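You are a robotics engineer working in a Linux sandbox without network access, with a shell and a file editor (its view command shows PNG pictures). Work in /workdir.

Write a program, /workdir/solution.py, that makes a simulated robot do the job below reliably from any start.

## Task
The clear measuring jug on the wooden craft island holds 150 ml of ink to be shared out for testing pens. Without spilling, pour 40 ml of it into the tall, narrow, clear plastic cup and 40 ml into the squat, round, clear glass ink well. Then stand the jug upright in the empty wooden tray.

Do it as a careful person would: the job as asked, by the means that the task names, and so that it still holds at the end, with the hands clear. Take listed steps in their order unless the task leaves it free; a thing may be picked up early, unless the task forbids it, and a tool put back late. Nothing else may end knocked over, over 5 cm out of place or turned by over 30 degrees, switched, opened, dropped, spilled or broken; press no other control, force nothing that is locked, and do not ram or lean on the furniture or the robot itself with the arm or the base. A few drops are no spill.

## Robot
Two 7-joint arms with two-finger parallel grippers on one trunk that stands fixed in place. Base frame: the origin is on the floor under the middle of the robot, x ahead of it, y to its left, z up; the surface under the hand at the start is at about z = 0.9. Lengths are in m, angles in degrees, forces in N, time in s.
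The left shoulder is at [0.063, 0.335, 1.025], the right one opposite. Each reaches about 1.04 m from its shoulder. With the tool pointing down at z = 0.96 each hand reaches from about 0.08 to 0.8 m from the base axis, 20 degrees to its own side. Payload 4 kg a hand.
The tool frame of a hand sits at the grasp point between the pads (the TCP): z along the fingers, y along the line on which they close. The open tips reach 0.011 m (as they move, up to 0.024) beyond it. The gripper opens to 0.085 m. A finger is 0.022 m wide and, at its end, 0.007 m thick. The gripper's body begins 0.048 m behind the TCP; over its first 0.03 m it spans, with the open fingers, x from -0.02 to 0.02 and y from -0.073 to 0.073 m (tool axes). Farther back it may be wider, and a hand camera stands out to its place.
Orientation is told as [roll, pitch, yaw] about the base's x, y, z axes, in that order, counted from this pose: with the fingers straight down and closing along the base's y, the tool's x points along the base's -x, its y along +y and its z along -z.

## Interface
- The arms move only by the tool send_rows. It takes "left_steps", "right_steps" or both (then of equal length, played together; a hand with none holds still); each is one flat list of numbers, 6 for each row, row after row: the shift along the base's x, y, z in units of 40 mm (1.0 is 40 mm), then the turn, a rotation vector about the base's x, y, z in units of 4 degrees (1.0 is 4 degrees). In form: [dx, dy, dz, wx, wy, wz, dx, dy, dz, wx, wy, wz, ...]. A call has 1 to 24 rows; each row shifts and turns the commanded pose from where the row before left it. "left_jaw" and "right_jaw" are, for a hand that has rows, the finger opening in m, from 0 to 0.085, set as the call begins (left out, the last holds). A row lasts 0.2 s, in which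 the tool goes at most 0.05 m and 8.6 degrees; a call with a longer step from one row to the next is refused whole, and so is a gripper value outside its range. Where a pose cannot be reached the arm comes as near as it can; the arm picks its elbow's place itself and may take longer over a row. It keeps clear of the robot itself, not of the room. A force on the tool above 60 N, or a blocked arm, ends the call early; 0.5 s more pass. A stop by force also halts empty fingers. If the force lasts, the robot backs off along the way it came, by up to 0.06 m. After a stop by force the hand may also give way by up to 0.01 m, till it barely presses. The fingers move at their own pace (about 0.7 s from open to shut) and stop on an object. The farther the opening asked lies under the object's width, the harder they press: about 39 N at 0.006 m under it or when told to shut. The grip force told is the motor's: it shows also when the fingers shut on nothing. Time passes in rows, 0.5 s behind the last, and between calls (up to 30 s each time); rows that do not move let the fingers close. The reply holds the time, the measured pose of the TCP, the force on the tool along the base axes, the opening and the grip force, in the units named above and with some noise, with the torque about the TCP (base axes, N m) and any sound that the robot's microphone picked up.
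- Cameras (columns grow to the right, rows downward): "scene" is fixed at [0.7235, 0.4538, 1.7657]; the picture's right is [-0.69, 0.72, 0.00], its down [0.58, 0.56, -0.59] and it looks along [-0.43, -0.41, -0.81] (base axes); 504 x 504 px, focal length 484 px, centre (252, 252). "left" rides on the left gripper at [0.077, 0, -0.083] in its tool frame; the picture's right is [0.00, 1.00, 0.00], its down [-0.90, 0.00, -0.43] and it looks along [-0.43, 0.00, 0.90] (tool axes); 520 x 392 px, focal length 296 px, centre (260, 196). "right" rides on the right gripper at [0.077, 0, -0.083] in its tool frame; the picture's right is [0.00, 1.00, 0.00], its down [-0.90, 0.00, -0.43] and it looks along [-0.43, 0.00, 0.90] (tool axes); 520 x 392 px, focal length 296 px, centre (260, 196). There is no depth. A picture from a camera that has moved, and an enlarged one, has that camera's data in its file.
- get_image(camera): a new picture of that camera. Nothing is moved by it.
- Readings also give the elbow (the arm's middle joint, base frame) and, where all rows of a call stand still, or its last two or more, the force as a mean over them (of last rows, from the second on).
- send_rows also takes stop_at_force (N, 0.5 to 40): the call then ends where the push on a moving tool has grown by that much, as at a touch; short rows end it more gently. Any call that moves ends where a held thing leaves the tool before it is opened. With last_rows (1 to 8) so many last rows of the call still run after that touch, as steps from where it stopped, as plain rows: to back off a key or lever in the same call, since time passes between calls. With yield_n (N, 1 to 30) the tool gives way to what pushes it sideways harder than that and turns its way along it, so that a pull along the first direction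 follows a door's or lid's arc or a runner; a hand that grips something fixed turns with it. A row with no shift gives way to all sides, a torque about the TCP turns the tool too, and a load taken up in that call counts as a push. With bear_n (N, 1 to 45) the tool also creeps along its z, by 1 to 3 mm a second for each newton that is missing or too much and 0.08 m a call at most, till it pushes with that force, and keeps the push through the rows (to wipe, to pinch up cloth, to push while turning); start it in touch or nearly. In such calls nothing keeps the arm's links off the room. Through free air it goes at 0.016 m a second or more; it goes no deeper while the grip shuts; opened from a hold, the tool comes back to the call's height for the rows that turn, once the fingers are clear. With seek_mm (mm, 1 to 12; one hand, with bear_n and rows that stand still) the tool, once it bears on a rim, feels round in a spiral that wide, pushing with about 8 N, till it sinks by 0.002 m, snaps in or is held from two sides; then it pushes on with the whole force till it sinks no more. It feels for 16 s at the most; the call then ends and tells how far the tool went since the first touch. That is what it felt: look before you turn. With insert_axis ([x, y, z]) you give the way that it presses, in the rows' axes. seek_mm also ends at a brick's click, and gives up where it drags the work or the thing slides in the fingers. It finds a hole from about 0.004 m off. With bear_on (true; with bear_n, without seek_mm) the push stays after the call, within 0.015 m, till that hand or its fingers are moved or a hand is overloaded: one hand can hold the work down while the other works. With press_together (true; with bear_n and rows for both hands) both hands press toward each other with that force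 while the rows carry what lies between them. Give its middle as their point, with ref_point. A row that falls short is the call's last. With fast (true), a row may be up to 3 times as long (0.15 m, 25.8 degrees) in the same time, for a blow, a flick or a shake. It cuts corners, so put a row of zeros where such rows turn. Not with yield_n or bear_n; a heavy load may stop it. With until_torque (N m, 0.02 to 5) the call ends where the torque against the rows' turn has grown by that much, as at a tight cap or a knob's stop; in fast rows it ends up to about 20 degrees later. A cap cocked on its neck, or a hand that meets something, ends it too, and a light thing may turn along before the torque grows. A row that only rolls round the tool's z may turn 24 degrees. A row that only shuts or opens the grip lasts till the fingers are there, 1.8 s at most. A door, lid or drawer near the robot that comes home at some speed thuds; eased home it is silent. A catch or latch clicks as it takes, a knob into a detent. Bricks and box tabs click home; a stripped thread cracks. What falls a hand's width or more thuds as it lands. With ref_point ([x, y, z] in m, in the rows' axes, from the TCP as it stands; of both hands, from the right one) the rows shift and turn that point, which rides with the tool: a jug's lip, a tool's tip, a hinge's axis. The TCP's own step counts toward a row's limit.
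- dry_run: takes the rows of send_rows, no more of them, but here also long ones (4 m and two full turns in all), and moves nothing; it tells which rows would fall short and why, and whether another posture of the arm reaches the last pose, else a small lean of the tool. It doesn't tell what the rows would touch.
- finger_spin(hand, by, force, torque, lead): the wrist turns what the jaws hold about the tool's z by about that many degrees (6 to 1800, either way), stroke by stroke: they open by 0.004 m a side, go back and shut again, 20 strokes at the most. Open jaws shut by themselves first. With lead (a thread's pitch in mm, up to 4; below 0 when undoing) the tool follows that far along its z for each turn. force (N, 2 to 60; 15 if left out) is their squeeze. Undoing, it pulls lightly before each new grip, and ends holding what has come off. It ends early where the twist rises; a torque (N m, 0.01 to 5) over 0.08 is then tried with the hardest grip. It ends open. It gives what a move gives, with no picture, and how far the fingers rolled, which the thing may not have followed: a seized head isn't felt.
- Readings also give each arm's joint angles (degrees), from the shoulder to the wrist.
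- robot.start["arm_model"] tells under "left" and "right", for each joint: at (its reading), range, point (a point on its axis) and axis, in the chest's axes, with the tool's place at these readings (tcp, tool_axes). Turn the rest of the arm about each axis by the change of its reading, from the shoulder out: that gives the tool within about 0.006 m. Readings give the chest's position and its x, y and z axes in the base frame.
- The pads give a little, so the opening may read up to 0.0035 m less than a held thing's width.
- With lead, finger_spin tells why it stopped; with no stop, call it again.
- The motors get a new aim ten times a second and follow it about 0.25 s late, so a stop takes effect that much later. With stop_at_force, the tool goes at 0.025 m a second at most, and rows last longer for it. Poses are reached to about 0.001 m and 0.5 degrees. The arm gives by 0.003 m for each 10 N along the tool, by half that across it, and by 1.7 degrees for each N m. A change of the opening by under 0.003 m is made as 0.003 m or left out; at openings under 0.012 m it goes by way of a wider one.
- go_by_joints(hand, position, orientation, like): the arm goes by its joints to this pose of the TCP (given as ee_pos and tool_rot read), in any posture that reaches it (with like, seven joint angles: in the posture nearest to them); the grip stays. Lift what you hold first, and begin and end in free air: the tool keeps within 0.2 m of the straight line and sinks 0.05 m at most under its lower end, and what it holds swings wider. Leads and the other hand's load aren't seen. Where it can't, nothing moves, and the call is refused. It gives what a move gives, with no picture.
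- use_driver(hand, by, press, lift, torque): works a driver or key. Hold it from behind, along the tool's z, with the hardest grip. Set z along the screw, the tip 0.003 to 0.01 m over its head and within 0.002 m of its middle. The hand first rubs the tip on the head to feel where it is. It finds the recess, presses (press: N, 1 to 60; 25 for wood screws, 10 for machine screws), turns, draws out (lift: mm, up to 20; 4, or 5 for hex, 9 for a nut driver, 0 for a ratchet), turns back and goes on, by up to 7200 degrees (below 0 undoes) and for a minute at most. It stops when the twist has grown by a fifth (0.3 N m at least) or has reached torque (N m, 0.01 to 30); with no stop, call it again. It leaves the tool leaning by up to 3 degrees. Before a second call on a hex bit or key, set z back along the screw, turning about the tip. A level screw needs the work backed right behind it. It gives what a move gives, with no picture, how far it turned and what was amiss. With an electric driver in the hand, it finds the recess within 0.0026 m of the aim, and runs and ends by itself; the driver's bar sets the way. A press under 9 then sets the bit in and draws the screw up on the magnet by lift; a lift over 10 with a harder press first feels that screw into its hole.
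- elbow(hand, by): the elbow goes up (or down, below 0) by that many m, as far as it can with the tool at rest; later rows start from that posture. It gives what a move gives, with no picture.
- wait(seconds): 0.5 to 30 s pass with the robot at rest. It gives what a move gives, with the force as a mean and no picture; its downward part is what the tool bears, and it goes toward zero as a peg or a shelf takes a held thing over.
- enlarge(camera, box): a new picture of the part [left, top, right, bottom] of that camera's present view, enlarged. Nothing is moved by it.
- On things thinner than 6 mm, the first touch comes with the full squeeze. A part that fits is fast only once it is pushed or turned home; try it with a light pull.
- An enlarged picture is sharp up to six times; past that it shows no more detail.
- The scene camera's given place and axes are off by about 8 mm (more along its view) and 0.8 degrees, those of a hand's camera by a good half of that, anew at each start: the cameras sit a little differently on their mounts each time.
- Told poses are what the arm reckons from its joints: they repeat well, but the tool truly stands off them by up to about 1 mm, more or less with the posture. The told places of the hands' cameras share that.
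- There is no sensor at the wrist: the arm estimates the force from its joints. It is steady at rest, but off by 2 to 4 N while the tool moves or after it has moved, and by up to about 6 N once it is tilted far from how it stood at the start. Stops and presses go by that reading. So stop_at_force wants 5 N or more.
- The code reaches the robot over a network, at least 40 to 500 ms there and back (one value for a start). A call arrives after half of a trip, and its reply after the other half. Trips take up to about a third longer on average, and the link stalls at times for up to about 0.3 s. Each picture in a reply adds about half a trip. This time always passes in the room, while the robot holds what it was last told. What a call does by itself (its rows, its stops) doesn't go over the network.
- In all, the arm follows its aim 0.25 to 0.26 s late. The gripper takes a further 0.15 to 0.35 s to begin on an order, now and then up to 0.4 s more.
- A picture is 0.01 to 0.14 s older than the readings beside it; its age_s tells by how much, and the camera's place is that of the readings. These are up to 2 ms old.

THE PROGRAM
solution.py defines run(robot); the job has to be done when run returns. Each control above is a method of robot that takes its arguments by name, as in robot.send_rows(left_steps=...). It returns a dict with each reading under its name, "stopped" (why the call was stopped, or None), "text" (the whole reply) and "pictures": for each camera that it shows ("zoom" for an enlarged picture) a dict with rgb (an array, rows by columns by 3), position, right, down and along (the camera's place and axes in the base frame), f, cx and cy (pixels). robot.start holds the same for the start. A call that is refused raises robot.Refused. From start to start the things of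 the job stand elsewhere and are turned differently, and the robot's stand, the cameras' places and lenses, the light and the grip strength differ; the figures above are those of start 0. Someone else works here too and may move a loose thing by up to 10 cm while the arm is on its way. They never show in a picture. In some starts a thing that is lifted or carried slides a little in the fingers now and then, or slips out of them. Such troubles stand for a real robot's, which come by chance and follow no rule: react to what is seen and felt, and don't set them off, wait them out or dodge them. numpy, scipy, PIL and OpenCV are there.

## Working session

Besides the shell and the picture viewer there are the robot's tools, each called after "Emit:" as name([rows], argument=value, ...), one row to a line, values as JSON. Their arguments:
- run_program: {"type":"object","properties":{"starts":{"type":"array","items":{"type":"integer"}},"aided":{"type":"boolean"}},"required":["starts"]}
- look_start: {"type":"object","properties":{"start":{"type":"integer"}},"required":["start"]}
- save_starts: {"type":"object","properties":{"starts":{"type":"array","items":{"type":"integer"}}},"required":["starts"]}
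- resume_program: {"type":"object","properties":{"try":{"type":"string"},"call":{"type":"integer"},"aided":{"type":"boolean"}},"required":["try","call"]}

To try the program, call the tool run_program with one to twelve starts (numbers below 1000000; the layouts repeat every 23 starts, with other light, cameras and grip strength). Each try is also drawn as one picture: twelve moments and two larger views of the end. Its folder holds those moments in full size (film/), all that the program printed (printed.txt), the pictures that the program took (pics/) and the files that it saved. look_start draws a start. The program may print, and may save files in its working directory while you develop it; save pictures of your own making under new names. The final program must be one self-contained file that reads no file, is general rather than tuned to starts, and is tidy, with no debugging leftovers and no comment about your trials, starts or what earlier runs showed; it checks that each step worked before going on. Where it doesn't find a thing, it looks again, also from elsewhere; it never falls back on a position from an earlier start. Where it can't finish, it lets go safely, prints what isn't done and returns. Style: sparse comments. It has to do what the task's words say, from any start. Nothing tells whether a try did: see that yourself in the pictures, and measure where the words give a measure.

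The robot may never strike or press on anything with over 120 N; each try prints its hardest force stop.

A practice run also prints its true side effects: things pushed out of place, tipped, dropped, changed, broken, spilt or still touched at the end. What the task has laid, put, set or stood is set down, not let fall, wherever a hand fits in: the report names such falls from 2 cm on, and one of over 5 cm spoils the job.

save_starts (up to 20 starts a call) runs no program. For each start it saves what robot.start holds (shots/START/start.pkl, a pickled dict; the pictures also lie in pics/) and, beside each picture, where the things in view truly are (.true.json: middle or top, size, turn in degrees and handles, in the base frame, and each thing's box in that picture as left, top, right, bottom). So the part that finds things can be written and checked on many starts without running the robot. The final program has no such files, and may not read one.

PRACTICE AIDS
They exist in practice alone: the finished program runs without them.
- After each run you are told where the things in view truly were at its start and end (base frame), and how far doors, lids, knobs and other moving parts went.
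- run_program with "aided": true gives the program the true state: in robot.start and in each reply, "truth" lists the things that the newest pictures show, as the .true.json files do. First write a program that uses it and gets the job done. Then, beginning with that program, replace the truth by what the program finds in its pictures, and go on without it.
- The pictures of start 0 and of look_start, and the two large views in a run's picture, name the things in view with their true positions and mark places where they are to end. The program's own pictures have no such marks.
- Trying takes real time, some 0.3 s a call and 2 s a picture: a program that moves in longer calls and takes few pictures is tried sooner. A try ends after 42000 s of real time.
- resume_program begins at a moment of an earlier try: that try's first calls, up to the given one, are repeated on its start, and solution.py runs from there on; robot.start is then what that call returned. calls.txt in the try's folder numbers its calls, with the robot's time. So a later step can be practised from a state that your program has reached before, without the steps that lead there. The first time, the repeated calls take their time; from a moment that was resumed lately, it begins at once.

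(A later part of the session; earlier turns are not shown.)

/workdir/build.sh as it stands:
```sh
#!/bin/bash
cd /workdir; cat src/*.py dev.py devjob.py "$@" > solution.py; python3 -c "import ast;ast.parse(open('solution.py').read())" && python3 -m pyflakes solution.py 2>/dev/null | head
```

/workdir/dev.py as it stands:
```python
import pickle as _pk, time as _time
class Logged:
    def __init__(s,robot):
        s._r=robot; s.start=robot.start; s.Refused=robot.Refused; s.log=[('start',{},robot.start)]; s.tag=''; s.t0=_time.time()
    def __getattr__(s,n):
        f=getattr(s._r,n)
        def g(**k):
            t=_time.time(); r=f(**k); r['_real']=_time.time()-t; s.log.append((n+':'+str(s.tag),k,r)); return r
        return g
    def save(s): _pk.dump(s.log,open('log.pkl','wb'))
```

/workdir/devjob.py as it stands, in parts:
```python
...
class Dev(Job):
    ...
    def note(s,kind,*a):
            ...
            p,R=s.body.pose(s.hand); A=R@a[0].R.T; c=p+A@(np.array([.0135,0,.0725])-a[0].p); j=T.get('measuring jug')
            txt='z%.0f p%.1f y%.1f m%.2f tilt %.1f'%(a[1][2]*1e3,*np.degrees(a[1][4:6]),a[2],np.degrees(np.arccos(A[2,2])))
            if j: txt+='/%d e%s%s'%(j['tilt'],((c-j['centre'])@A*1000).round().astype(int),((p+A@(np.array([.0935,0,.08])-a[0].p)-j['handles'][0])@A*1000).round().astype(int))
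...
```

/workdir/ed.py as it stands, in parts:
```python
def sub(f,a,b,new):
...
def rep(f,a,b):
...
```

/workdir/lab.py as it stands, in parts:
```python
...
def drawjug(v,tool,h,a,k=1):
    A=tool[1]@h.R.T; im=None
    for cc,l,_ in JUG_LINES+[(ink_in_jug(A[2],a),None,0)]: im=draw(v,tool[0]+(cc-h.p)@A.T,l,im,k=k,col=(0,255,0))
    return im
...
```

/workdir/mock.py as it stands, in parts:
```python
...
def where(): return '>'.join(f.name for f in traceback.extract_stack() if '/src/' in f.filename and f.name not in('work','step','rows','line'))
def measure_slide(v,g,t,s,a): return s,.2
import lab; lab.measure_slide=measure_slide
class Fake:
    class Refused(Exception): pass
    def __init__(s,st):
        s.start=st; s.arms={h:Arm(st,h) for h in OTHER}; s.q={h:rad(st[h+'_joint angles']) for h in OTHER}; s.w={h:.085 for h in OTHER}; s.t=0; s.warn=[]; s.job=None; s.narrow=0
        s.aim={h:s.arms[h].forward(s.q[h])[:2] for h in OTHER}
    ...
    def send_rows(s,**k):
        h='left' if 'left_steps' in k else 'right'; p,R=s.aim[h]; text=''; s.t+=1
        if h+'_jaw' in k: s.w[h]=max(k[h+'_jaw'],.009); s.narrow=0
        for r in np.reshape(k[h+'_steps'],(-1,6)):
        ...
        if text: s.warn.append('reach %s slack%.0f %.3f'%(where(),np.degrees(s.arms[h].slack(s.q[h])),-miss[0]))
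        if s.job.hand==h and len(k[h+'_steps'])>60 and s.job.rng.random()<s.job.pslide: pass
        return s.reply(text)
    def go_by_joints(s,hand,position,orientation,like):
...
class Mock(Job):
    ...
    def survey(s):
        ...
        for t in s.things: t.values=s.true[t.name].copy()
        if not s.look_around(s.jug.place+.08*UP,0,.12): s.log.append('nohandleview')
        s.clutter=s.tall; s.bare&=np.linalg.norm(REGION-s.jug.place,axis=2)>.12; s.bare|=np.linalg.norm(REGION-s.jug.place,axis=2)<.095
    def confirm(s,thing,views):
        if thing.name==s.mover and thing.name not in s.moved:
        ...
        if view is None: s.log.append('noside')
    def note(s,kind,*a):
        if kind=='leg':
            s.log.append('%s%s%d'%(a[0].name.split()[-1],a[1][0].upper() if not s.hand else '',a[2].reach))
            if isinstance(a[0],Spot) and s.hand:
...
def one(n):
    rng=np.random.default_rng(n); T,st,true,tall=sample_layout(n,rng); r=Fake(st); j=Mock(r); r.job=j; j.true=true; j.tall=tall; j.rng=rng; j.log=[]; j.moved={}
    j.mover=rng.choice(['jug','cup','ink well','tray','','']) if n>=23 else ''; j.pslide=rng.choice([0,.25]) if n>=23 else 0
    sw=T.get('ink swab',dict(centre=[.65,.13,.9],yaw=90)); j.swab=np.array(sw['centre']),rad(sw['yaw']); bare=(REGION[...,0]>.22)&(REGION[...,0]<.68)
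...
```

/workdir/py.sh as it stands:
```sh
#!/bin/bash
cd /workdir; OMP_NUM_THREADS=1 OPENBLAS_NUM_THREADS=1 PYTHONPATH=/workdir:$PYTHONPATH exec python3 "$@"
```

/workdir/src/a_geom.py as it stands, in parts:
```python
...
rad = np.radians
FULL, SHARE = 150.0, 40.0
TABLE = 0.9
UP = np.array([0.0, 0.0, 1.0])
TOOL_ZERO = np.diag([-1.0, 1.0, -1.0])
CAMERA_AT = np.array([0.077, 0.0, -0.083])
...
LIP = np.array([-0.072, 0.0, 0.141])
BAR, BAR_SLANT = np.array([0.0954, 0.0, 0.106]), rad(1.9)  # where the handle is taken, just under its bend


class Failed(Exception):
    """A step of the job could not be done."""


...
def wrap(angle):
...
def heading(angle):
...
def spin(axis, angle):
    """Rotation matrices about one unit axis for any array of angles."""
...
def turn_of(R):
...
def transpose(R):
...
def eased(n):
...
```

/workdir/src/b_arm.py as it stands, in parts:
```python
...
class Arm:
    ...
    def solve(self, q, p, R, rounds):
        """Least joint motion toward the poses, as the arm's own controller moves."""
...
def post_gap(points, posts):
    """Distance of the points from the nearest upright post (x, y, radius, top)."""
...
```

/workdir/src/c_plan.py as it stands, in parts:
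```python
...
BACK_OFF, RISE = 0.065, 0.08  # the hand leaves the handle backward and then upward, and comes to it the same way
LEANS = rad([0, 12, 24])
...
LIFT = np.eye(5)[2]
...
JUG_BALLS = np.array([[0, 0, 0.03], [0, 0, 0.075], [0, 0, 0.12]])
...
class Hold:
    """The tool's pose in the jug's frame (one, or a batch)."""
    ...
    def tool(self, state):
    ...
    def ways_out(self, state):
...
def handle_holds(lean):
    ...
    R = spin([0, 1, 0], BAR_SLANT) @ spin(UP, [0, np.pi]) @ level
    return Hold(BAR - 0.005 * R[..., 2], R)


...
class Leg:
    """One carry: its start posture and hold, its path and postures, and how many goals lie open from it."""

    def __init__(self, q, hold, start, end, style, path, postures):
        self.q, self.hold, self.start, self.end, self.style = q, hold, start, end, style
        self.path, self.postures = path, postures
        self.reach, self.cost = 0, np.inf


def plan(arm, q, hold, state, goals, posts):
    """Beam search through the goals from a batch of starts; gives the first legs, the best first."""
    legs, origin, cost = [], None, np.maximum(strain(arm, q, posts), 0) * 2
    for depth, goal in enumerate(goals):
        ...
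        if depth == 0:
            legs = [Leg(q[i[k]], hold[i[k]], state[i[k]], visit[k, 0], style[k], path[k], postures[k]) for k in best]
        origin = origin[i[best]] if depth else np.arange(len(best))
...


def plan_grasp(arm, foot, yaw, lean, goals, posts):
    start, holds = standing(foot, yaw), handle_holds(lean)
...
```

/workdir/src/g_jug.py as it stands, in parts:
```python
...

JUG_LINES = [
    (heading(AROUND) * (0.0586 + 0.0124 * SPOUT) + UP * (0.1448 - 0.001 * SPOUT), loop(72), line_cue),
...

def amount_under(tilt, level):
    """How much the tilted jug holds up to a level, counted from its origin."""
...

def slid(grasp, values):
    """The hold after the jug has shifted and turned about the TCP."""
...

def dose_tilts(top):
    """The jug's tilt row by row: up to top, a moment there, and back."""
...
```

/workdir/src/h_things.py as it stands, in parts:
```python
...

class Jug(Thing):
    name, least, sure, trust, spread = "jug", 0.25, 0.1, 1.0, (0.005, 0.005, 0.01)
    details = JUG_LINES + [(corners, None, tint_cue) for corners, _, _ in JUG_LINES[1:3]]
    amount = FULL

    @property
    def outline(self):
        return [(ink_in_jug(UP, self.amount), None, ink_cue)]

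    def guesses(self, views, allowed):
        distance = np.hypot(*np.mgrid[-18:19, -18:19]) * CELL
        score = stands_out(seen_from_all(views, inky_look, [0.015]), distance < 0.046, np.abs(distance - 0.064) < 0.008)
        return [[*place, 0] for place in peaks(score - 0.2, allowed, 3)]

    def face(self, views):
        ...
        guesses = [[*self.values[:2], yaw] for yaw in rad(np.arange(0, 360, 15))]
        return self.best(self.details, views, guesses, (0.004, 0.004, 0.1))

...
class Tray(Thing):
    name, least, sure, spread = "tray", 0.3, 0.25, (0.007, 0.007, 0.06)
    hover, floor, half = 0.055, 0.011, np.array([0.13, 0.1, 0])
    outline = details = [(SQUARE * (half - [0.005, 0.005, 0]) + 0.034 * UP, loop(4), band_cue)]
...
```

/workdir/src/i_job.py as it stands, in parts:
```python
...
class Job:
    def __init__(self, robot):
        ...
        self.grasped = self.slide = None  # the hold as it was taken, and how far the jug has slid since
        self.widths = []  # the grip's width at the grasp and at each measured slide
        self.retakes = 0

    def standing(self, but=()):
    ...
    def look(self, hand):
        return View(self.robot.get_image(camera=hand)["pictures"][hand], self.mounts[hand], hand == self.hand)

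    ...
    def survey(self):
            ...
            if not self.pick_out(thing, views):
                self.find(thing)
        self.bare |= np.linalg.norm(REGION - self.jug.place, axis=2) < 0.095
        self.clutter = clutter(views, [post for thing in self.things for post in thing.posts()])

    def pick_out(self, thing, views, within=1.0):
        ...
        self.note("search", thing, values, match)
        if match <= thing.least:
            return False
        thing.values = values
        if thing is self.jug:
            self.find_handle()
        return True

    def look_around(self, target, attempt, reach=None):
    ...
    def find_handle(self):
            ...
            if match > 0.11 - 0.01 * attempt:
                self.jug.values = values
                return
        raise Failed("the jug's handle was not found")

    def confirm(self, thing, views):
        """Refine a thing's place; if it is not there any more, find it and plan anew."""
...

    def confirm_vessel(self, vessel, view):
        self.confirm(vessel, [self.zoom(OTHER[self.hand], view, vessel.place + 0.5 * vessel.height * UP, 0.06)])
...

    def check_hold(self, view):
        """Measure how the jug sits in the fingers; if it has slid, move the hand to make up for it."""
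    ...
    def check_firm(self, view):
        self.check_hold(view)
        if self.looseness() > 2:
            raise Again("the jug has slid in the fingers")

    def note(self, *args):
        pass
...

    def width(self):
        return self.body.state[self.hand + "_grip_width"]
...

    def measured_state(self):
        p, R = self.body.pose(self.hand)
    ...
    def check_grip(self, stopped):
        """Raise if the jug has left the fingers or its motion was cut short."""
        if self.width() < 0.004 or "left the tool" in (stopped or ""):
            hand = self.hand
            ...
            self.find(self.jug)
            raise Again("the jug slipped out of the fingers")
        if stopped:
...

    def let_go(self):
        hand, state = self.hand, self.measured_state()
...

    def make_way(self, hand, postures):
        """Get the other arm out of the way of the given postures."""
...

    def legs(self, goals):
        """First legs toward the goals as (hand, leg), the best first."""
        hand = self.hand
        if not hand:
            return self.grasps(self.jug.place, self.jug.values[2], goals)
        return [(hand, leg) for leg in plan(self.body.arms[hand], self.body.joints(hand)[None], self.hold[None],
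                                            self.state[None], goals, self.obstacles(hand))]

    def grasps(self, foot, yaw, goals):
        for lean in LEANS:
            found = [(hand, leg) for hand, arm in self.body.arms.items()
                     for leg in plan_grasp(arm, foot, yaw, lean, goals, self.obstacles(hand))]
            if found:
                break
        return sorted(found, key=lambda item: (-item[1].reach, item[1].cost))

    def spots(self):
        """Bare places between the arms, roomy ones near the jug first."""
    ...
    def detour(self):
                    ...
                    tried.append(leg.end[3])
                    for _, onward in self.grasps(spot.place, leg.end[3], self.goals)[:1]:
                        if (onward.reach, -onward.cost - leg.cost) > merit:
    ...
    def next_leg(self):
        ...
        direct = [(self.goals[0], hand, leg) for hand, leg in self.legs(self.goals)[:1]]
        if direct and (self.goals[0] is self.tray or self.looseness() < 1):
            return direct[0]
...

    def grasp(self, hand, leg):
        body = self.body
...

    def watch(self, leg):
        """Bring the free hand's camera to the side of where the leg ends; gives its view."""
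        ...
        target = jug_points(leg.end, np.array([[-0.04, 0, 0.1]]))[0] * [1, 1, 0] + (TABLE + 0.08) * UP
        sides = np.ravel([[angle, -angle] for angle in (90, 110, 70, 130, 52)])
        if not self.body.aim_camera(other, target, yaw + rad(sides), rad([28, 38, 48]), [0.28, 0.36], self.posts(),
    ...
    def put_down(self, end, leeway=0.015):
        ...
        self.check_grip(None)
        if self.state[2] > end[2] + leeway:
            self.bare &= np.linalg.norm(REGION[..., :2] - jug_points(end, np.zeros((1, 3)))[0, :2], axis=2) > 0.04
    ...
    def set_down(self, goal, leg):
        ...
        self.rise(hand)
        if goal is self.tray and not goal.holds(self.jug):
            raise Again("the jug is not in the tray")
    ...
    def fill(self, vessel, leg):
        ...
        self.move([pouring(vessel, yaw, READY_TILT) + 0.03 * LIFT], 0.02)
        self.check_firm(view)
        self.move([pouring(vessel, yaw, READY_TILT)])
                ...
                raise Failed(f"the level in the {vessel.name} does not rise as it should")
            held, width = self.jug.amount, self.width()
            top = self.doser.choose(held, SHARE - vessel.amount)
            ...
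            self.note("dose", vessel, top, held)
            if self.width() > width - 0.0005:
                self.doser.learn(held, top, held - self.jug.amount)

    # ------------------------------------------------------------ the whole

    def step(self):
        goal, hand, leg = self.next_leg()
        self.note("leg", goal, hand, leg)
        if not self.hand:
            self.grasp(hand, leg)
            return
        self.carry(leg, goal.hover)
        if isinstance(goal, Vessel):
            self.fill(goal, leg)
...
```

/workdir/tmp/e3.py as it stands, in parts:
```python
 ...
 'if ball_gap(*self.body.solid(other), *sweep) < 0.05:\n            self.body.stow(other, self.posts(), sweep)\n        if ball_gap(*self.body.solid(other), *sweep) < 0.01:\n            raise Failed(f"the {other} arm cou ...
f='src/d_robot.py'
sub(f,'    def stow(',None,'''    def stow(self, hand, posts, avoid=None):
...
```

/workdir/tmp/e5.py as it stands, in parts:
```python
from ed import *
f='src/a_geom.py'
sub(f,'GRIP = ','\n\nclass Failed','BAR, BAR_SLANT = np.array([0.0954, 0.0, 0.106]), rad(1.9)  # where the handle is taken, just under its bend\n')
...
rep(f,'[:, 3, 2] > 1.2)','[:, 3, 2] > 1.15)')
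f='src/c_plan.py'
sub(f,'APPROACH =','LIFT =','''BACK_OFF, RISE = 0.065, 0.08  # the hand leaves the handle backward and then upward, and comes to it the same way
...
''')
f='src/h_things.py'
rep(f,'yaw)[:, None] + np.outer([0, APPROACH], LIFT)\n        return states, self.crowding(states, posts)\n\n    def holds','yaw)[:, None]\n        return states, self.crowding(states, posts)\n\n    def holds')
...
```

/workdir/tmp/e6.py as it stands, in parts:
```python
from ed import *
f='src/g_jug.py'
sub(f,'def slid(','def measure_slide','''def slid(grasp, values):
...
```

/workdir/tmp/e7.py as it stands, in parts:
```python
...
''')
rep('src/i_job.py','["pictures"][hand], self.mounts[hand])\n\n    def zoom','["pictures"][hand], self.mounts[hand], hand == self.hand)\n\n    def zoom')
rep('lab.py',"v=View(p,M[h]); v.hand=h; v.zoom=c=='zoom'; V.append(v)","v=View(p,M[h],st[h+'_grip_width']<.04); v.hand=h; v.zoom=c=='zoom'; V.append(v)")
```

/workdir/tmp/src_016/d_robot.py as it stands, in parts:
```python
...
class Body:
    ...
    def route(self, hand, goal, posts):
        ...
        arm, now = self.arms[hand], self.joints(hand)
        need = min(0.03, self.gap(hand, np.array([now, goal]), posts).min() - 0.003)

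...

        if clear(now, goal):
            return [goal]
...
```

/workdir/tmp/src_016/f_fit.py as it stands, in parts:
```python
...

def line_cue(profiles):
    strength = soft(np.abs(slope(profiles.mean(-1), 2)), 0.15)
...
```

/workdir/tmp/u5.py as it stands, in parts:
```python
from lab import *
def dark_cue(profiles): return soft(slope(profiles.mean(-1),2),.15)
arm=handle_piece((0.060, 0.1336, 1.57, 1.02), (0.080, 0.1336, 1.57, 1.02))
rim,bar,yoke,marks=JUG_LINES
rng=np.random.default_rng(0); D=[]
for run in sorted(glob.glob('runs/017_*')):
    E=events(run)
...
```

View /workdir/tmp/a.png

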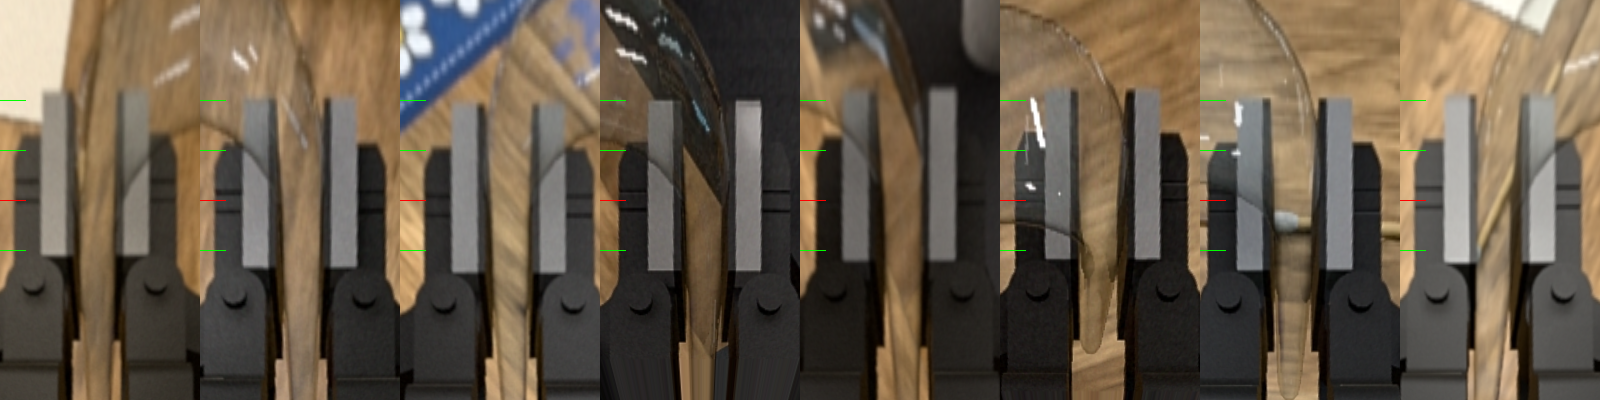

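```bash
cd /workdir && cp -r src tmp/src_017 && python3 - <<'E'
from ed import *
rep('src/a_geom.py','np.array([0.0954, 0.0, 0.106])','np.array([0.0953, 0.0, 0.103])')
rep('src/a_geom.py',"\n\nclass Failed","\nYOKE = np.array([0.079, 0.0, 0.1336])  # the handle's top\nPADS = 0.004  # how far the middle of the pads lies beyond the TCP\n\n\nclass Failed")
s=open('src/a_geom.py').read().replace("its bend\n\nYOKE","its bend\nYOKE"); open('src/a_geom.py','w').write(s)
f='src/c_plan.py'
rep(f,"    return Hold(BAR - 0.005 * R[..., 2], R)\n","""    return Hold(BAR - 0.005 * lean * UP - (PADS - 0.01 * lean) * R[..., 2], R)


TOP_HOLDS = Hold(np.tile(YOKE + PADS * UP, (2, 1)), spin(UP, [0, np.pi]) @ TOOL_ZERO)
""")
sub(f,"def plan_grasp",None,'''def approaches(arm, holds, state, posts):
    """The postures in which the arm can take the standing jug by one of the holds, and their holds."""
    which, q = arm.postures(*holds.tool(state))
    if len(q):
        worst = follow(arm, q, holds[which], holds[which].ways_out(np.tile(state, (len(q), 1))), posts)[1]
        keep = np.maximum(worst, strain(arm, q, posts)) < 1
        which, q = which[keep], q[keep]
    return q, holds[which]


def plan_grasp(arm, state, lean, goals, posts):
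    q, holds = approaches(arm, handle_holds(lean), state, posts)
    return plan(arm, q, holds, np.tile(state, (len(q), 1)), goals, posts) if len(q) else []


def plan_turn(arm, path, posts):
    """Legs that take the standing jug along a path by the top of its handle."""
    q, holds = approaches(arm, TOP_HOLDS, path[0], posts)
    if not len(q):
        return []
    postures, worst = follow(arm, q, holds, np.tile(path, (len(q), 1, 1)), posts)
    return [Leg(q[k], holds[k], path[0], path[-1], None, postures[k]) for k in np.argsort(worst) if worst[k] < 1]


''')
rep(f,"""    def __init__(self, q, hold, start, end, style, path, postures):
        self.q, self.hold, self.start, self.end, self.style = q, hold, start, end, style
        self.path, self.postures = path, postures
""","""    def __init__(self, q, hold, start, end, style, postures):
        self.q, self.hold, self.start, self.end, self.style, self.postures = q, hold, start, end, style, postures
""")
rep(f,"its path and postures, and how many","the postures on the way, and how many")
rep(f,"style[k], path[k], postures[k])","style[k], postures[k])")
rep(f,"cost = [], None, np.maximum(strain(arm, q, posts), 0) * 2","cost = [], None, 2 * np.maximum(strain(arm, q, posts), 0) + 3 * np.abs(hold.R[:, 2, 2])")
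f='src/d_robot.py'
sub(f,"        need = min(0.03","        if clear(now, goal)",'''        ends = np.array([now, goal])
        tight = self.gap(hand, ends, posts) - 0.003

        def clear(a, b):
            q = np.linspace(a, b, int(np.abs(b - a).max() / 0.1) + 2)
            need = (tight + 0.05 * np.abs(q[..., None, :] - ends).max(-1)).min(-1)
            return (self.gap(hand, q, posts) > np.minimum(need, 0.03)).all(0)

''')
rep('src/f_fit.py',"def line_cue","def dark_cue(profiles):\n    return soft(slope(profiles.mean(-1), 2), 0.15)\n\n\ndef line_cue")
f='src/g_jug.py'
sub(f,"JUG_LINES = [","def amount_under",'''RIM = heading(AROUND) * (0.0588 + 0.0124 * SPOUT) + UP * (0.145 - 0.001 * SPOUT)
MARKS = on_wall(MARK_SPANS, MARK_HEIGHTS[:, None]).reshape(-1, 3)
HANDLE_BAR = handle_piece((0.093, 0.0305, 0, 0.5), (0.093, 0.0355, 0, 1), (0.0958, 0.118, 0, 1))
HANDLE_TOP = handle_piece((0.06, YOKE[2], 1.57, 1.02), (0.08, YOKE[2], 1.57, 1.02))
HANDLE_BEND = np.vstack([HANDLE_TOP, handle_piece((0.091, 0.13, 0.79, 1), (0.0958, 0.118, 0, 1))])
JUG_LINES = [(RIM, loop(72), line_cue), (MARKS, np.arange(16).reshape(8, 2), red_cue)]


''')
sub(f,"def slid(","def dose_tilts",'''def slid(grasp, slide):
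    """The hold after the jug has shifted along its y and z, rolled between the pads and twisted about its handle."""
    back = (spin([1, 0, 0], slide[2]) @ spin(UP, slide[3])).T
    return Hold(BAR + back @ (grasp.p - BAR - [0, slide[0], slide[1]]), back @ grasp.R)


def measure_slide(views, grasp, tool, slide, amount):
    """How far the jug has slid since the grasp, from the holder's view and any other, and the match."""
    def shape(corners):
        def posed(values):
            hold = slid(grasp, values)
            axes = tool[1] @ hold.R.T
            inside = ink_in_jug(axes[2], values[4])[corners] if isinstance(corners, slice) else corners
            return tool[0] + (inside - hold.p) @ axes.T
        return posed

    lines = [(shape(corners), lines, cue) for corners, lines, cue in JUG_LINES] + [(shape(slice(64)), None, ink_cue)]
    parts = 2 * lines + [(shape(slice(32)), None, ink_cue)] + [(shape(HANDLE_TOP), None, cue, views[:1]) for cue in (line_cue, dark_cue)]
    guess, spread = np.r_[slide * [1, 0, 1, 1], amount], np.array([0.005, 0.001, 0.08, 0.03, 6])
    starts = [guess] + [np.r_[slide[0] + y, 0, slide[2] + roll, twist, amount]
                        for y in (-0.005, 0.008) for roll, twist in ((-0.12, -0.035), (0.12, 0.045))]
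    found = [fit(parts, views, guess, spread, (0.004, 0.002, 0.001), 0.002, start) for start in starts]
    values, match = fit(parts, views, max(found, key=lambda item: item[1])[0], spread * 0.3, (0.001, 0.0006), 0.001)
    return values[:4], match


''')
f='src/h_things.py'
sub(f,"class Jug(Thing)","    def guesses",'''class Jug(Thing):
    name, least, sure, trust, spread = "jug", 0.25, 0.16, 0.0, (0.005, 0.005, 0.01)
    lines = JUG_LINES + [(piece, None, cue) for piece in (HANDLE_BAR, HANDLE_BEND) for cue in (line_cue, tint_cue)]
    amount, faced = FULL, False  # faced: the handle has been seen since the jug last moved

    @property
    def outline(self):
        return [(ink_in_jug(UP, self.amount), None, ink_cue)]

    details = outline

''')
rep(f,"        return [[*place, 0] for place in peaks(score - 0.2, allowed, 3)]","        yaw = 0 if self.values is None else self.values[2]\n        return [[*place, yaw] for place in peaks(score - 0.2, allowed, 3)]")
rep(f,"self.best(self.details, views, guesses, (0.004","self.best(self.lines, views, guesses, (0.004")
rep(f,"0.055, 0.011, np.array","0.055, 0.008, np.array")
f='src/i_job.py'
rep(f,"""        self.widths = []  # the grip's width at the grasp and at each measured slide
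        self.retakes = 0
""","""        self.gripped = None  # the grip's width when the hold was last measured
        self.loose = False
        self.retakes, self.turns = 4, 4  # how often the jug may yet be taken anew, or turned where it stands
""")
rep(f,"""self.mounts[hand], hand == self.hand)""","""self.mounts[hand], self.width(hand) < 0.06)""")
rep(f,"""                self.find(thing)
        self.bare |=""","""                self.find(thing)
            if thing is self.jug:
                self.find_handle()
        self.bare |=""")
rep(f,"""        if match <= thing.least:
            return False
        thing.values = values
        if thing is self.jug:
            self.find_handle()
        return True
""","""        if match > thing.least:
            thing.values = values
        return match > thing.least
""")
rep(f,"                self.jug.values = values\n","                self.jug.values, self.jug.faced = values, True\n")
sub(f,"    def confirm(self","    def confirm_vessel",'''    def in_place(self, thing, views):
        """Whether a thing still stands where it did; if so, its place is refined."""
        values, match = thing.check(views)
        self.note("confirm", thing, values, match)
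        if match > thing.sure and np.linalg.norm(values[:2] - thing.values[:2]) < 0.007:
            thing.values = thing.values + thing.trust * (values - thing.values)
            return True
        return thing.doubts > 0 and match > thing.sure * 0.6 ** thing.doubts

    def find_again(self, thing):
        before = thing.place
        self.find(thing)
        moved = np.linalg.norm(thing.place - before)
        thing.doubts = thing.doubts + 1 if moved < 0.008 else 0  # found where it was: it only shows badly
        raise Again(f"the {thing.name} is {moved:.3f} m from where it was")

    def confirm(self, thing, views):
        if not self.in_place(thing, views):
            self.retire()
            self.find_again(thing)

''')
sub(f,"    def check_hold","    def note",'''    def check_hold(self, goal, view):
        """Measure how the jug sits in the fingers and make up for a small slide; after a large one, plan anew."""
        views = [self.look(self.hand)]
        if view is not None:
            views.append(self.zoom(OTHER[self.hand], view, jug_points(self.state, JUG_BALLS[1:2])[0], 0.1))
        slide, match = measure_slide(views, self.grasped, self.body.pose(self.hand), self.slide, self.jug.amount)
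        self.note("hold", slid(self.grasped, slide), slide, match)
        if match > 0.11:
            self.slide = slide
        true, hold, width = slid(self.grasped, self.slide), self.hold_for(goal), self.width(self.hand)
        off_pads = abs((BAR - true.p) @ true.R[:, 2] - PADS)
        self.loose = self.retakes > 0 and (match <= 0.11 or off_pads > 0.01 or abs(self.slide[2]) > rad(14))
        turned = np.linalg.norm(turn_of(hold.R @ self.hold.R.T))
        self.doser.doubt(0.0001 + 0.002 * turned + 2 * abs(width - self.gripped))
        self.gripped = width
        if turned > rad(6) or (self.loose and isinstance(goal, Vessel)):
            self.retire()
            raise Again("the jug has slid in the fingers")
        self.set_hold(hold)
        self.move([self.state])

''')
sub(f,"    def width(self)","    def measured_state",'''    def hold_for(self, goal):
        """The measured hold; to stand the jug, its roll is made up for only as far as the wrist does not sink."""
        hold = slid(self.grasped, self.slide)
        sinks = 0 if isinstance(goal, Vessel) else max(hold.R[2, 2], 0)
        back = spin([1, 0, 0], -sinks * np.sign(hold.R[1, 2]))
        return Hold(back @ hold.p, back @ hold.R)

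    def width(self, hand):
        return self.body.state[hand + "_grip_width"]

''')
sub(f,"        if self.width() < 0.004","            raise Again(\"the jug slipped",'''        if self.width(self.hand) < 0.004 or "left the tool" in (stopped or ""):
            self.let_go()
            self.find(self.jug)
''')
sub(f,"    def let_go","    def make_way",'''    def withdraw(self, hand, back=None):
        """Open the fingers a little, back off from the handle and rise."""
        p, R = self.body.aim[hand]
        back = p - BACK_OFF * R[:, 2] if back is None else back
        self.jug.faced = False
        self.body.jaw(hand, min(self.width(hand) + 0.02, 0.05))
        self.body.line(hand, back, step=0.012)
        self.body.line(hand, back + RISE * UP)
        self.body.jaw(hand, 0.085)

    def let_go(self):
        hand, state = self.hand, self.measured_state()
        self.jug.values = np.r_[jug_points(state, np.zeros((1, 3)))[0, :2], state[3]]
        self.hand = self.hold = self.state = None
        self.loose = False
        del self.body.loads[hand]
        self.withdraw(hand)

''')
sub(f,"    def legs(self","    def spots",'''    def legs(self, goals):
        """First legs toward the goals as (hand, leg), the best first."""
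        hand = self.hand
        if not hand:
            return self.grasps(standing(self.jug.place, self.jug.values[2]), goals)
        return [(hand, leg) for leg in plan(self.body.arms[hand], self.body.joints(hand)[None], self.hold_for(goals[0])[None],
                                            self.state[None], goals, self.obstacles(hand))]

    def grasps(self, state, goals, leans=LEANS):
        for lean in leans:
            found = [(hand, leg) for hand, arm in self.body.arms.items()
                     for leg in plan_grasp(arm, state, lean, goals, self.obstacles(hand))]
            if found:
                break
        return sorted(found, key=lambda item: (-item[1].reach, item[1].cost))

''')
rep(f,"self.grasps(spot.place, leg.end[3], self.goals)","self.grasps(leg.end, self.goals)")
rep(f,"self.looseness() < 1)","not self.loose)")
sub(f,"    def grasp(self","    def watch",'''    def take(self, hand, leg, thickness):
        """Close the hand on a part of the handle that is so thick."""
        body, (p, R) = self.body, leg.hold.tool(leg.start)
        aside = 0.003 * heading(leg.start[3])
        back = p + aside - BACK_OFF * R[:, 2]
        above = body.arms[hand].solve(leg.q[None], back[None] + RISE * UP, R[None], 8)[0][0]
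        self.make_way(hand, np.vstack([np.linspace(body.joints(hand), above, 8), leg.q]))
        if not body.swing(hand, above, self.posts()):
            body.stow(hand, self.posts())
            raise Again("the way to the jug was not free")
        if (body.line(hand, back, R, stop_at_force=8, **{hand + "_jaw": thickness + 0.02})
                or not self.in_place(self.jug, [self.look(hand)])
                or body.line(hand, p + aside, stop_at_force=8) or body.line(hand, p)
                or abs(body.jaw(hand, 0) - thickness) > 0.005):
            self.withdraw(hand, back + max(body.aim[hand][0][2] - back[2], 0) * UP)
            self.find_again(self.jug)

    def turn_jug(self):
        """If the handle points awkwardly, turn the jug by it where it stands; tells whether it did."""
        foot, yaw, ways = self.jug.place, self.jug.values[2], []
        if not self.turns or self.grasps(standing(foot, yaw), self.goals, LEANS[:1]):
            return False
        for turn in rad([25, -25, 45, -45, 65, -65, 90, -90, 120, -120]):
            path = standing(foot, yaw + turn * np.r_[0, eased(4 + int(abs(turn) / rad(4)))])
            legs = [(hand, leg) for hand, arm in self.body.arms.items() for leg in plan_turn(arm, path, self.obstacles(hand))]
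            if legs and jug_gap(path, self.posts(but=[self.jug])).min() > 0.008:
                for _, onward in self.grasps(path[-1], self.goals, LEANS[:1])[:1]:
                    nearest = min(legs, key=lambda item: -SIDE[item[0]] * foot[1])
                    ways.append(((onward.reach, -onward.cost - 0.5 * abs(turn)), path, *nearest))
        if not ways:
            return False
        _, path, hand, leg = max(ways, key=lambda way: way[0])
        self.note("turn", hand, np.degrees(path[-1, 3] - yaw))
        self.turns -= 1
        self.take(hand, leg, 0.022)
        self.make_way(hand, leg.postures)
        self.body.rows(hand, zip(*leg.hold.tool(path[1:])))
        self.jug.values[2] = leg.end[3]
        self.withdraw(hand)
        self.find(self.jug)
        return True

    def pick_up(self, hand, leg):
        self.take(hand, leg, 0.01)
        self.hand, self.state, self.grasped, self.slide = hand, leg.start, leg.hold, np.zeros(4)
        self.gripped, self.doser = self.width(hand), Doser()
        self.set_hold(leg.hold)
        self.move([leg.start + 0.025 * LIFT], 0.007)
        self.look(hand); self.note("lifted", self.width(hand))
        self.jug.base = 0.0

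    def carry(self, leg, hover):
        self.set_hold(leg.hold)
        self.make_way(self.hand, leg.postures)
        for count in range(12, 90, 2):
            states = carry(self.body.arms[self.hand], self.hold[None], leg.start[None], leg.end[None], hover, leg.style[None], count)[0]
            p, R = self.hold.tool(states)
            if (np.linalg.norm(np.diff(p, axis=0), axis=1).max() < 0.035
                    and np.linalg.norm(turn_of(R[1:] @ transpose(R[:-1])), axis=1).max() < rad(8)):
                break
        self.move(states[:1])
        self.move(states[1:])

''')
rep(f,"(90, 110, 70, 130, 52)","(125, 108, 90, 140, 70)")
rep(f,"if self.state[2] > end[2] + leeway:","if self.state[2] > end[2] + leeway + 0.05 * abs(self.slide[2]):")
sub(f,"        self.check_hold(view)\n        self.put_down","        if goal is self.tray and not",'''        self.check_hold(goal, view)
        self.put_down(goal.visit(self.body.arms[hand], leg.end[3:4], [])[0][0, 0])
        self.jug.base = goal.floor
        if view is None or not self.pick_out(self.jug, [self.look(OTHER[hand])], 0.04):
            self.find(self.jug)
''')
s=open(f).read().replace("self.check_firm(view)","self.check_hold(vessel, view)"); open(f,'w').write(s)
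rep(f,"held, width = self.jug.amount, self.width()","held = self.jug.amount")
rep(f,"""            if self.width() > width - 0.0005:
                self.doser.learn(held, top, held - self.jug.amount)
""","""            if abs(self.width(self.hand) - self.gripped) < 0.0005:
                self.doser.learn(held, top, held - self.jug.amount)
        self.retire()
""")
rep(f,"""    def step(self):
        goal, hand, leg = self.next_leg()
""","""    def step(self):
        if not self.hand:
            if not self.jug.faced:
                self.find_handle()
            if self.turn_jug():
                return
        goal, hand, leg = self.next_leg()
""")
rep(f,"self.grasp(hand, leg)","self.pick_up(hand, leg)")
E
grep -n "retire()" src/i_job.py
```

```text
132:            self.retire()
155:            self.retire()
379:            self.retire()
422:        self.retire()
```

```bash
cd /workdir && python3 - <<'E'
from ed import *
f='src/i_job.py'
rep(f,"def withdraw(self, hand, back=None):","def withdraw(self, hand, thickness, back=None):")
rep(f,"self.body.jaw(hand, min(self.width(hand) + 0.02, 0.05))","self.body.jaw(hand, thickness + 0.02)")
rep(f,"        del self.body.loads[hand]\n        self.withdraw(hand)","        del self.body.loads[hand]\n        self.withdraw(hand, BAR_WIDTH)")
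rep(f,"self.withdraw(hand, back + max","self.withdraw(hand, thickness, back + max")
rep(f,"        self.withdraw(hand)\n","        self.withdraw(hand, YOKE_WIDTH)\n")
rep(f,"self.take(hand, leg, 0.022)","self.take(hand, leg, YOKE_WIDTH)")
rep(f,"self.take(hand, leg, 0.01)","self.take(hand, leg, BAR_WIDTH)")
rep('src/a_geom.py',"PADS =","BAR_WIDTH, YOKE_WIDTH = 0.01, 0.022  # as the fingers close on them\nPADS =")
rep('devjob.py',"txt='z%.0f p%.1f y%.1f m%.2f tilt %.1f'%(a[1][2]*1e3,*np.degrees(a[1][4:6]),a[2]","txt='y%.0f z%.0f r%.0f t%.1f m%.2f tilt %.1f'%(*a[1][:2]*1e3,*np.degrees(a[1][2:4]),a[2]")
open('lab.py','a').write('''
def slid6(grasp, values):
    back = Rotation.from_rotvec(-values[3:6]).as_matrix()
    return Hold(grasp.p - back @ values[:3], back @ grasp.R)
''')
rep('lab.py',"for cc,l,_ in JUG_LINES+[(ink_in_jug(A[2],a),None,0)]","for cc,l,_ in JUG_LINES+[(HANDLE_TOP,None,0),(HANDLE_BAR,None,0),(ink_in_jug(A[2],a),None,0)]")
f='mock.py'
rep(f,"def measure_slide(v,g,t,s,a): return s,.2","""def measure_slide(v,g,t,s,a):
    j=CUR[0]
    if j.rng.random()<j.pslide:
        r=j.rng.normal(0,.12); j.log.append('~%.0f'%np.degrees(s[2]+r)); return np.array([s[0]+j.rng.normal(0,.004),0,s[2]+r,.04*np.sign(r)]),.2
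    return s,.2
CUR=[None]""")
rep(f,"s.w[h]=max(k[h+'_jaw'],.009); s.narrow=0","s.w[h]=max(k[h+'_jaw'],.022 if R[2,2]<-.9 else .01); s.narrow=0")
rep(f,"        if s.job.hand==h and len(k[h+'_steps'])>60 and s.job.rng.random()<s.job.pslide: pass\n","")
sub(f,"    def confirm(s,thing","    def note(s,kind",'''    def in_place(s,thing,views):
        if thing.name==s.mover and thing.name not in s.moved:
            s.moved[thing.name]='seen'
            for _ in range(200):
                v=thing.values+np.r_[s.rng.uniform(.05,.1)*heading(s.rng.uniform(0,6.3))[:2],0]; old=thing.values; thing.values=v; mine=thing.posts(); thing.values=old
                if v[0]>.28 and min(post_gap(np.array([x,y,TABLE]),s.posts(but=[thing]))-r for x,y,r,_ in mine)>.012: s.new[thing.name]=v; return False
        if isinstance(thing,Vessel): thing.amount=[0,19,31,40][thing.doses]
        return True
    def pick_out(s,thing,views,within=1):
        thing.values=s.new.pop(thing.name,thing.values); return True
    def find_handle(s):
        if len(s.look_around(s.jug.place+.08*UP,0,.12))<2: s.log.append('nohandleview')
        s.jug.faced=True
    def watch(s,leg):
        v=super().watch(leg)
        if v is None: s.log.append('noside')
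        elif leg.end[4]: 
            p,R=s.body.pose(OTHER[s.hand]); d=p+R@CAMERA_AT-jug_points(leg.end,np.array([[-.04,0,.1]]))[0]; s.log.append('b%.0f'%abs(np.degrees(wrap(np.arctan2(d[1],d[0])-leg.end[3]))))
        return v
''')
rep(f,"        if not s.look_around(s.jug.place+.08*UP,0,.12): s.log.append('nohandleview')\n","        s.find_handle()\n")
rep(f,"        if kind=='leg':\n","        if kind=='turn': s.log.append('turn%s%.0f'%(a[0][0].upper(),a[1]))\n        if kind=='leg':\n")
rep(f,"a[1][0].upper() if not s.hand else ''","a[1][0].upper()+'%.0f:'%np.degrees(np.arcsin(abs(a[2].hold.R[2,2]))) if not s.hand else ''")
rep(f,"j.log=[]; j.moved={}","j.log=[]; j.moved={}; j.new={}; CUR[0]=j")
rep(f,"rng.choice([0,.25])","rng.choice([0,.2])")
E
time ./py.sh mock.py "range(23)"
```

```text
0 ok cupR0:2 cup3 b70 well2 b125 tray1 noside mv: t178 cpu9  
1 ok cupL24:3 cup3 b125 well2 b125 tray1 mv: t161 cpu11  
2 ok turnL90 cupL0:3 cup3 b125 well2 b125 tray1 mv: t213 cpu24  
3 ok turnL-65 cupL0:3 cup3 b125 well2 b125 tray1 mv: t203 cpu20  
4 ok turnL-25 cupL0:3 cup3 b125 well2 b125 tray1 mv: t195 cpu15  
5 ok cupL0:3 cup3 b125 well2 b125 tray1 mv: t155 cpu8  
6 ok cupL0:1 cup1 b125 spot1 wellL24:2 well2 b140 tray1 mv: t209 cpu22  
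7 ok cupR0:3 cup3 b70 well2 b70 tray1 noside mv: t167 cpu9  
8 ok turnL-90 cupL0:3 cup3 b90 well2 b125 tray1 mv: t209 cpu24  
9 ok cupL0:3 cup3 b125 well2 b125 tray1 mv: t154 cpu8  
10 ok turnL90 cupL0:3 cup3 b125 well2 b125 tray1 mv: t199 cpu19  
11 ok cupR0:3 cup3 b125 well2 noside well1 noside spot1 wellL0:2 well2 b125 tray1 mv: t237 cpu19  ['the ink well cannot be watched ther', 'the ink well cannot be watched ther']
12 ok cupR0:3 cup3 b70 well2 b125 tray1 mv: t157 cpu11  
13 ok cupL0:3 cup3 b125 well2 b125 tray1 mv: t155 cpu11  
14 ok cupL0:3 cup3 b125 well2 b125 tray1 mv: t151 cpu9  
15 ok cupL0:3 cup3 b108 well2 b140 tray1 mv: t160 cpu9  
16 ok turnL90 cupL0:3 cup3 b125 well2 b125 tray1 mv: t210 cpu27  
17 ok cupL0:3 cup3 b125 well2 b125 tray1 mv: t160 cpu12  
18 ok cupL0:3 cup3 b108 well2 b125 tray1 mv: t156 cpu9  
19 ok turnL25 cupL0:3 cup3 b125 well2 b125 tray1 mv: t202 cpu19  
20 ok turnL-120 cupL0:3 cup3 b125 well2 b125 tray1 mv: t205 cpu18  
21 ok cupL0:3 cup3 b125 well2 b125 tray1 mv: t154 cpu9  
22 ok turnL90 cupL0:3 cup3 b90 well2 b125 tray1 mv: t204 cpu20  
failed 0 of 23
real	3m0.359s
user	5m44.561s
sys	0m0.778s
```

```bash
cd /workdir && ./build.sh && (nohup ./py.sh mock.py "range(23,115)" > tmp/mock1.txt 2>&1 &)
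```

```text
(no output)
```

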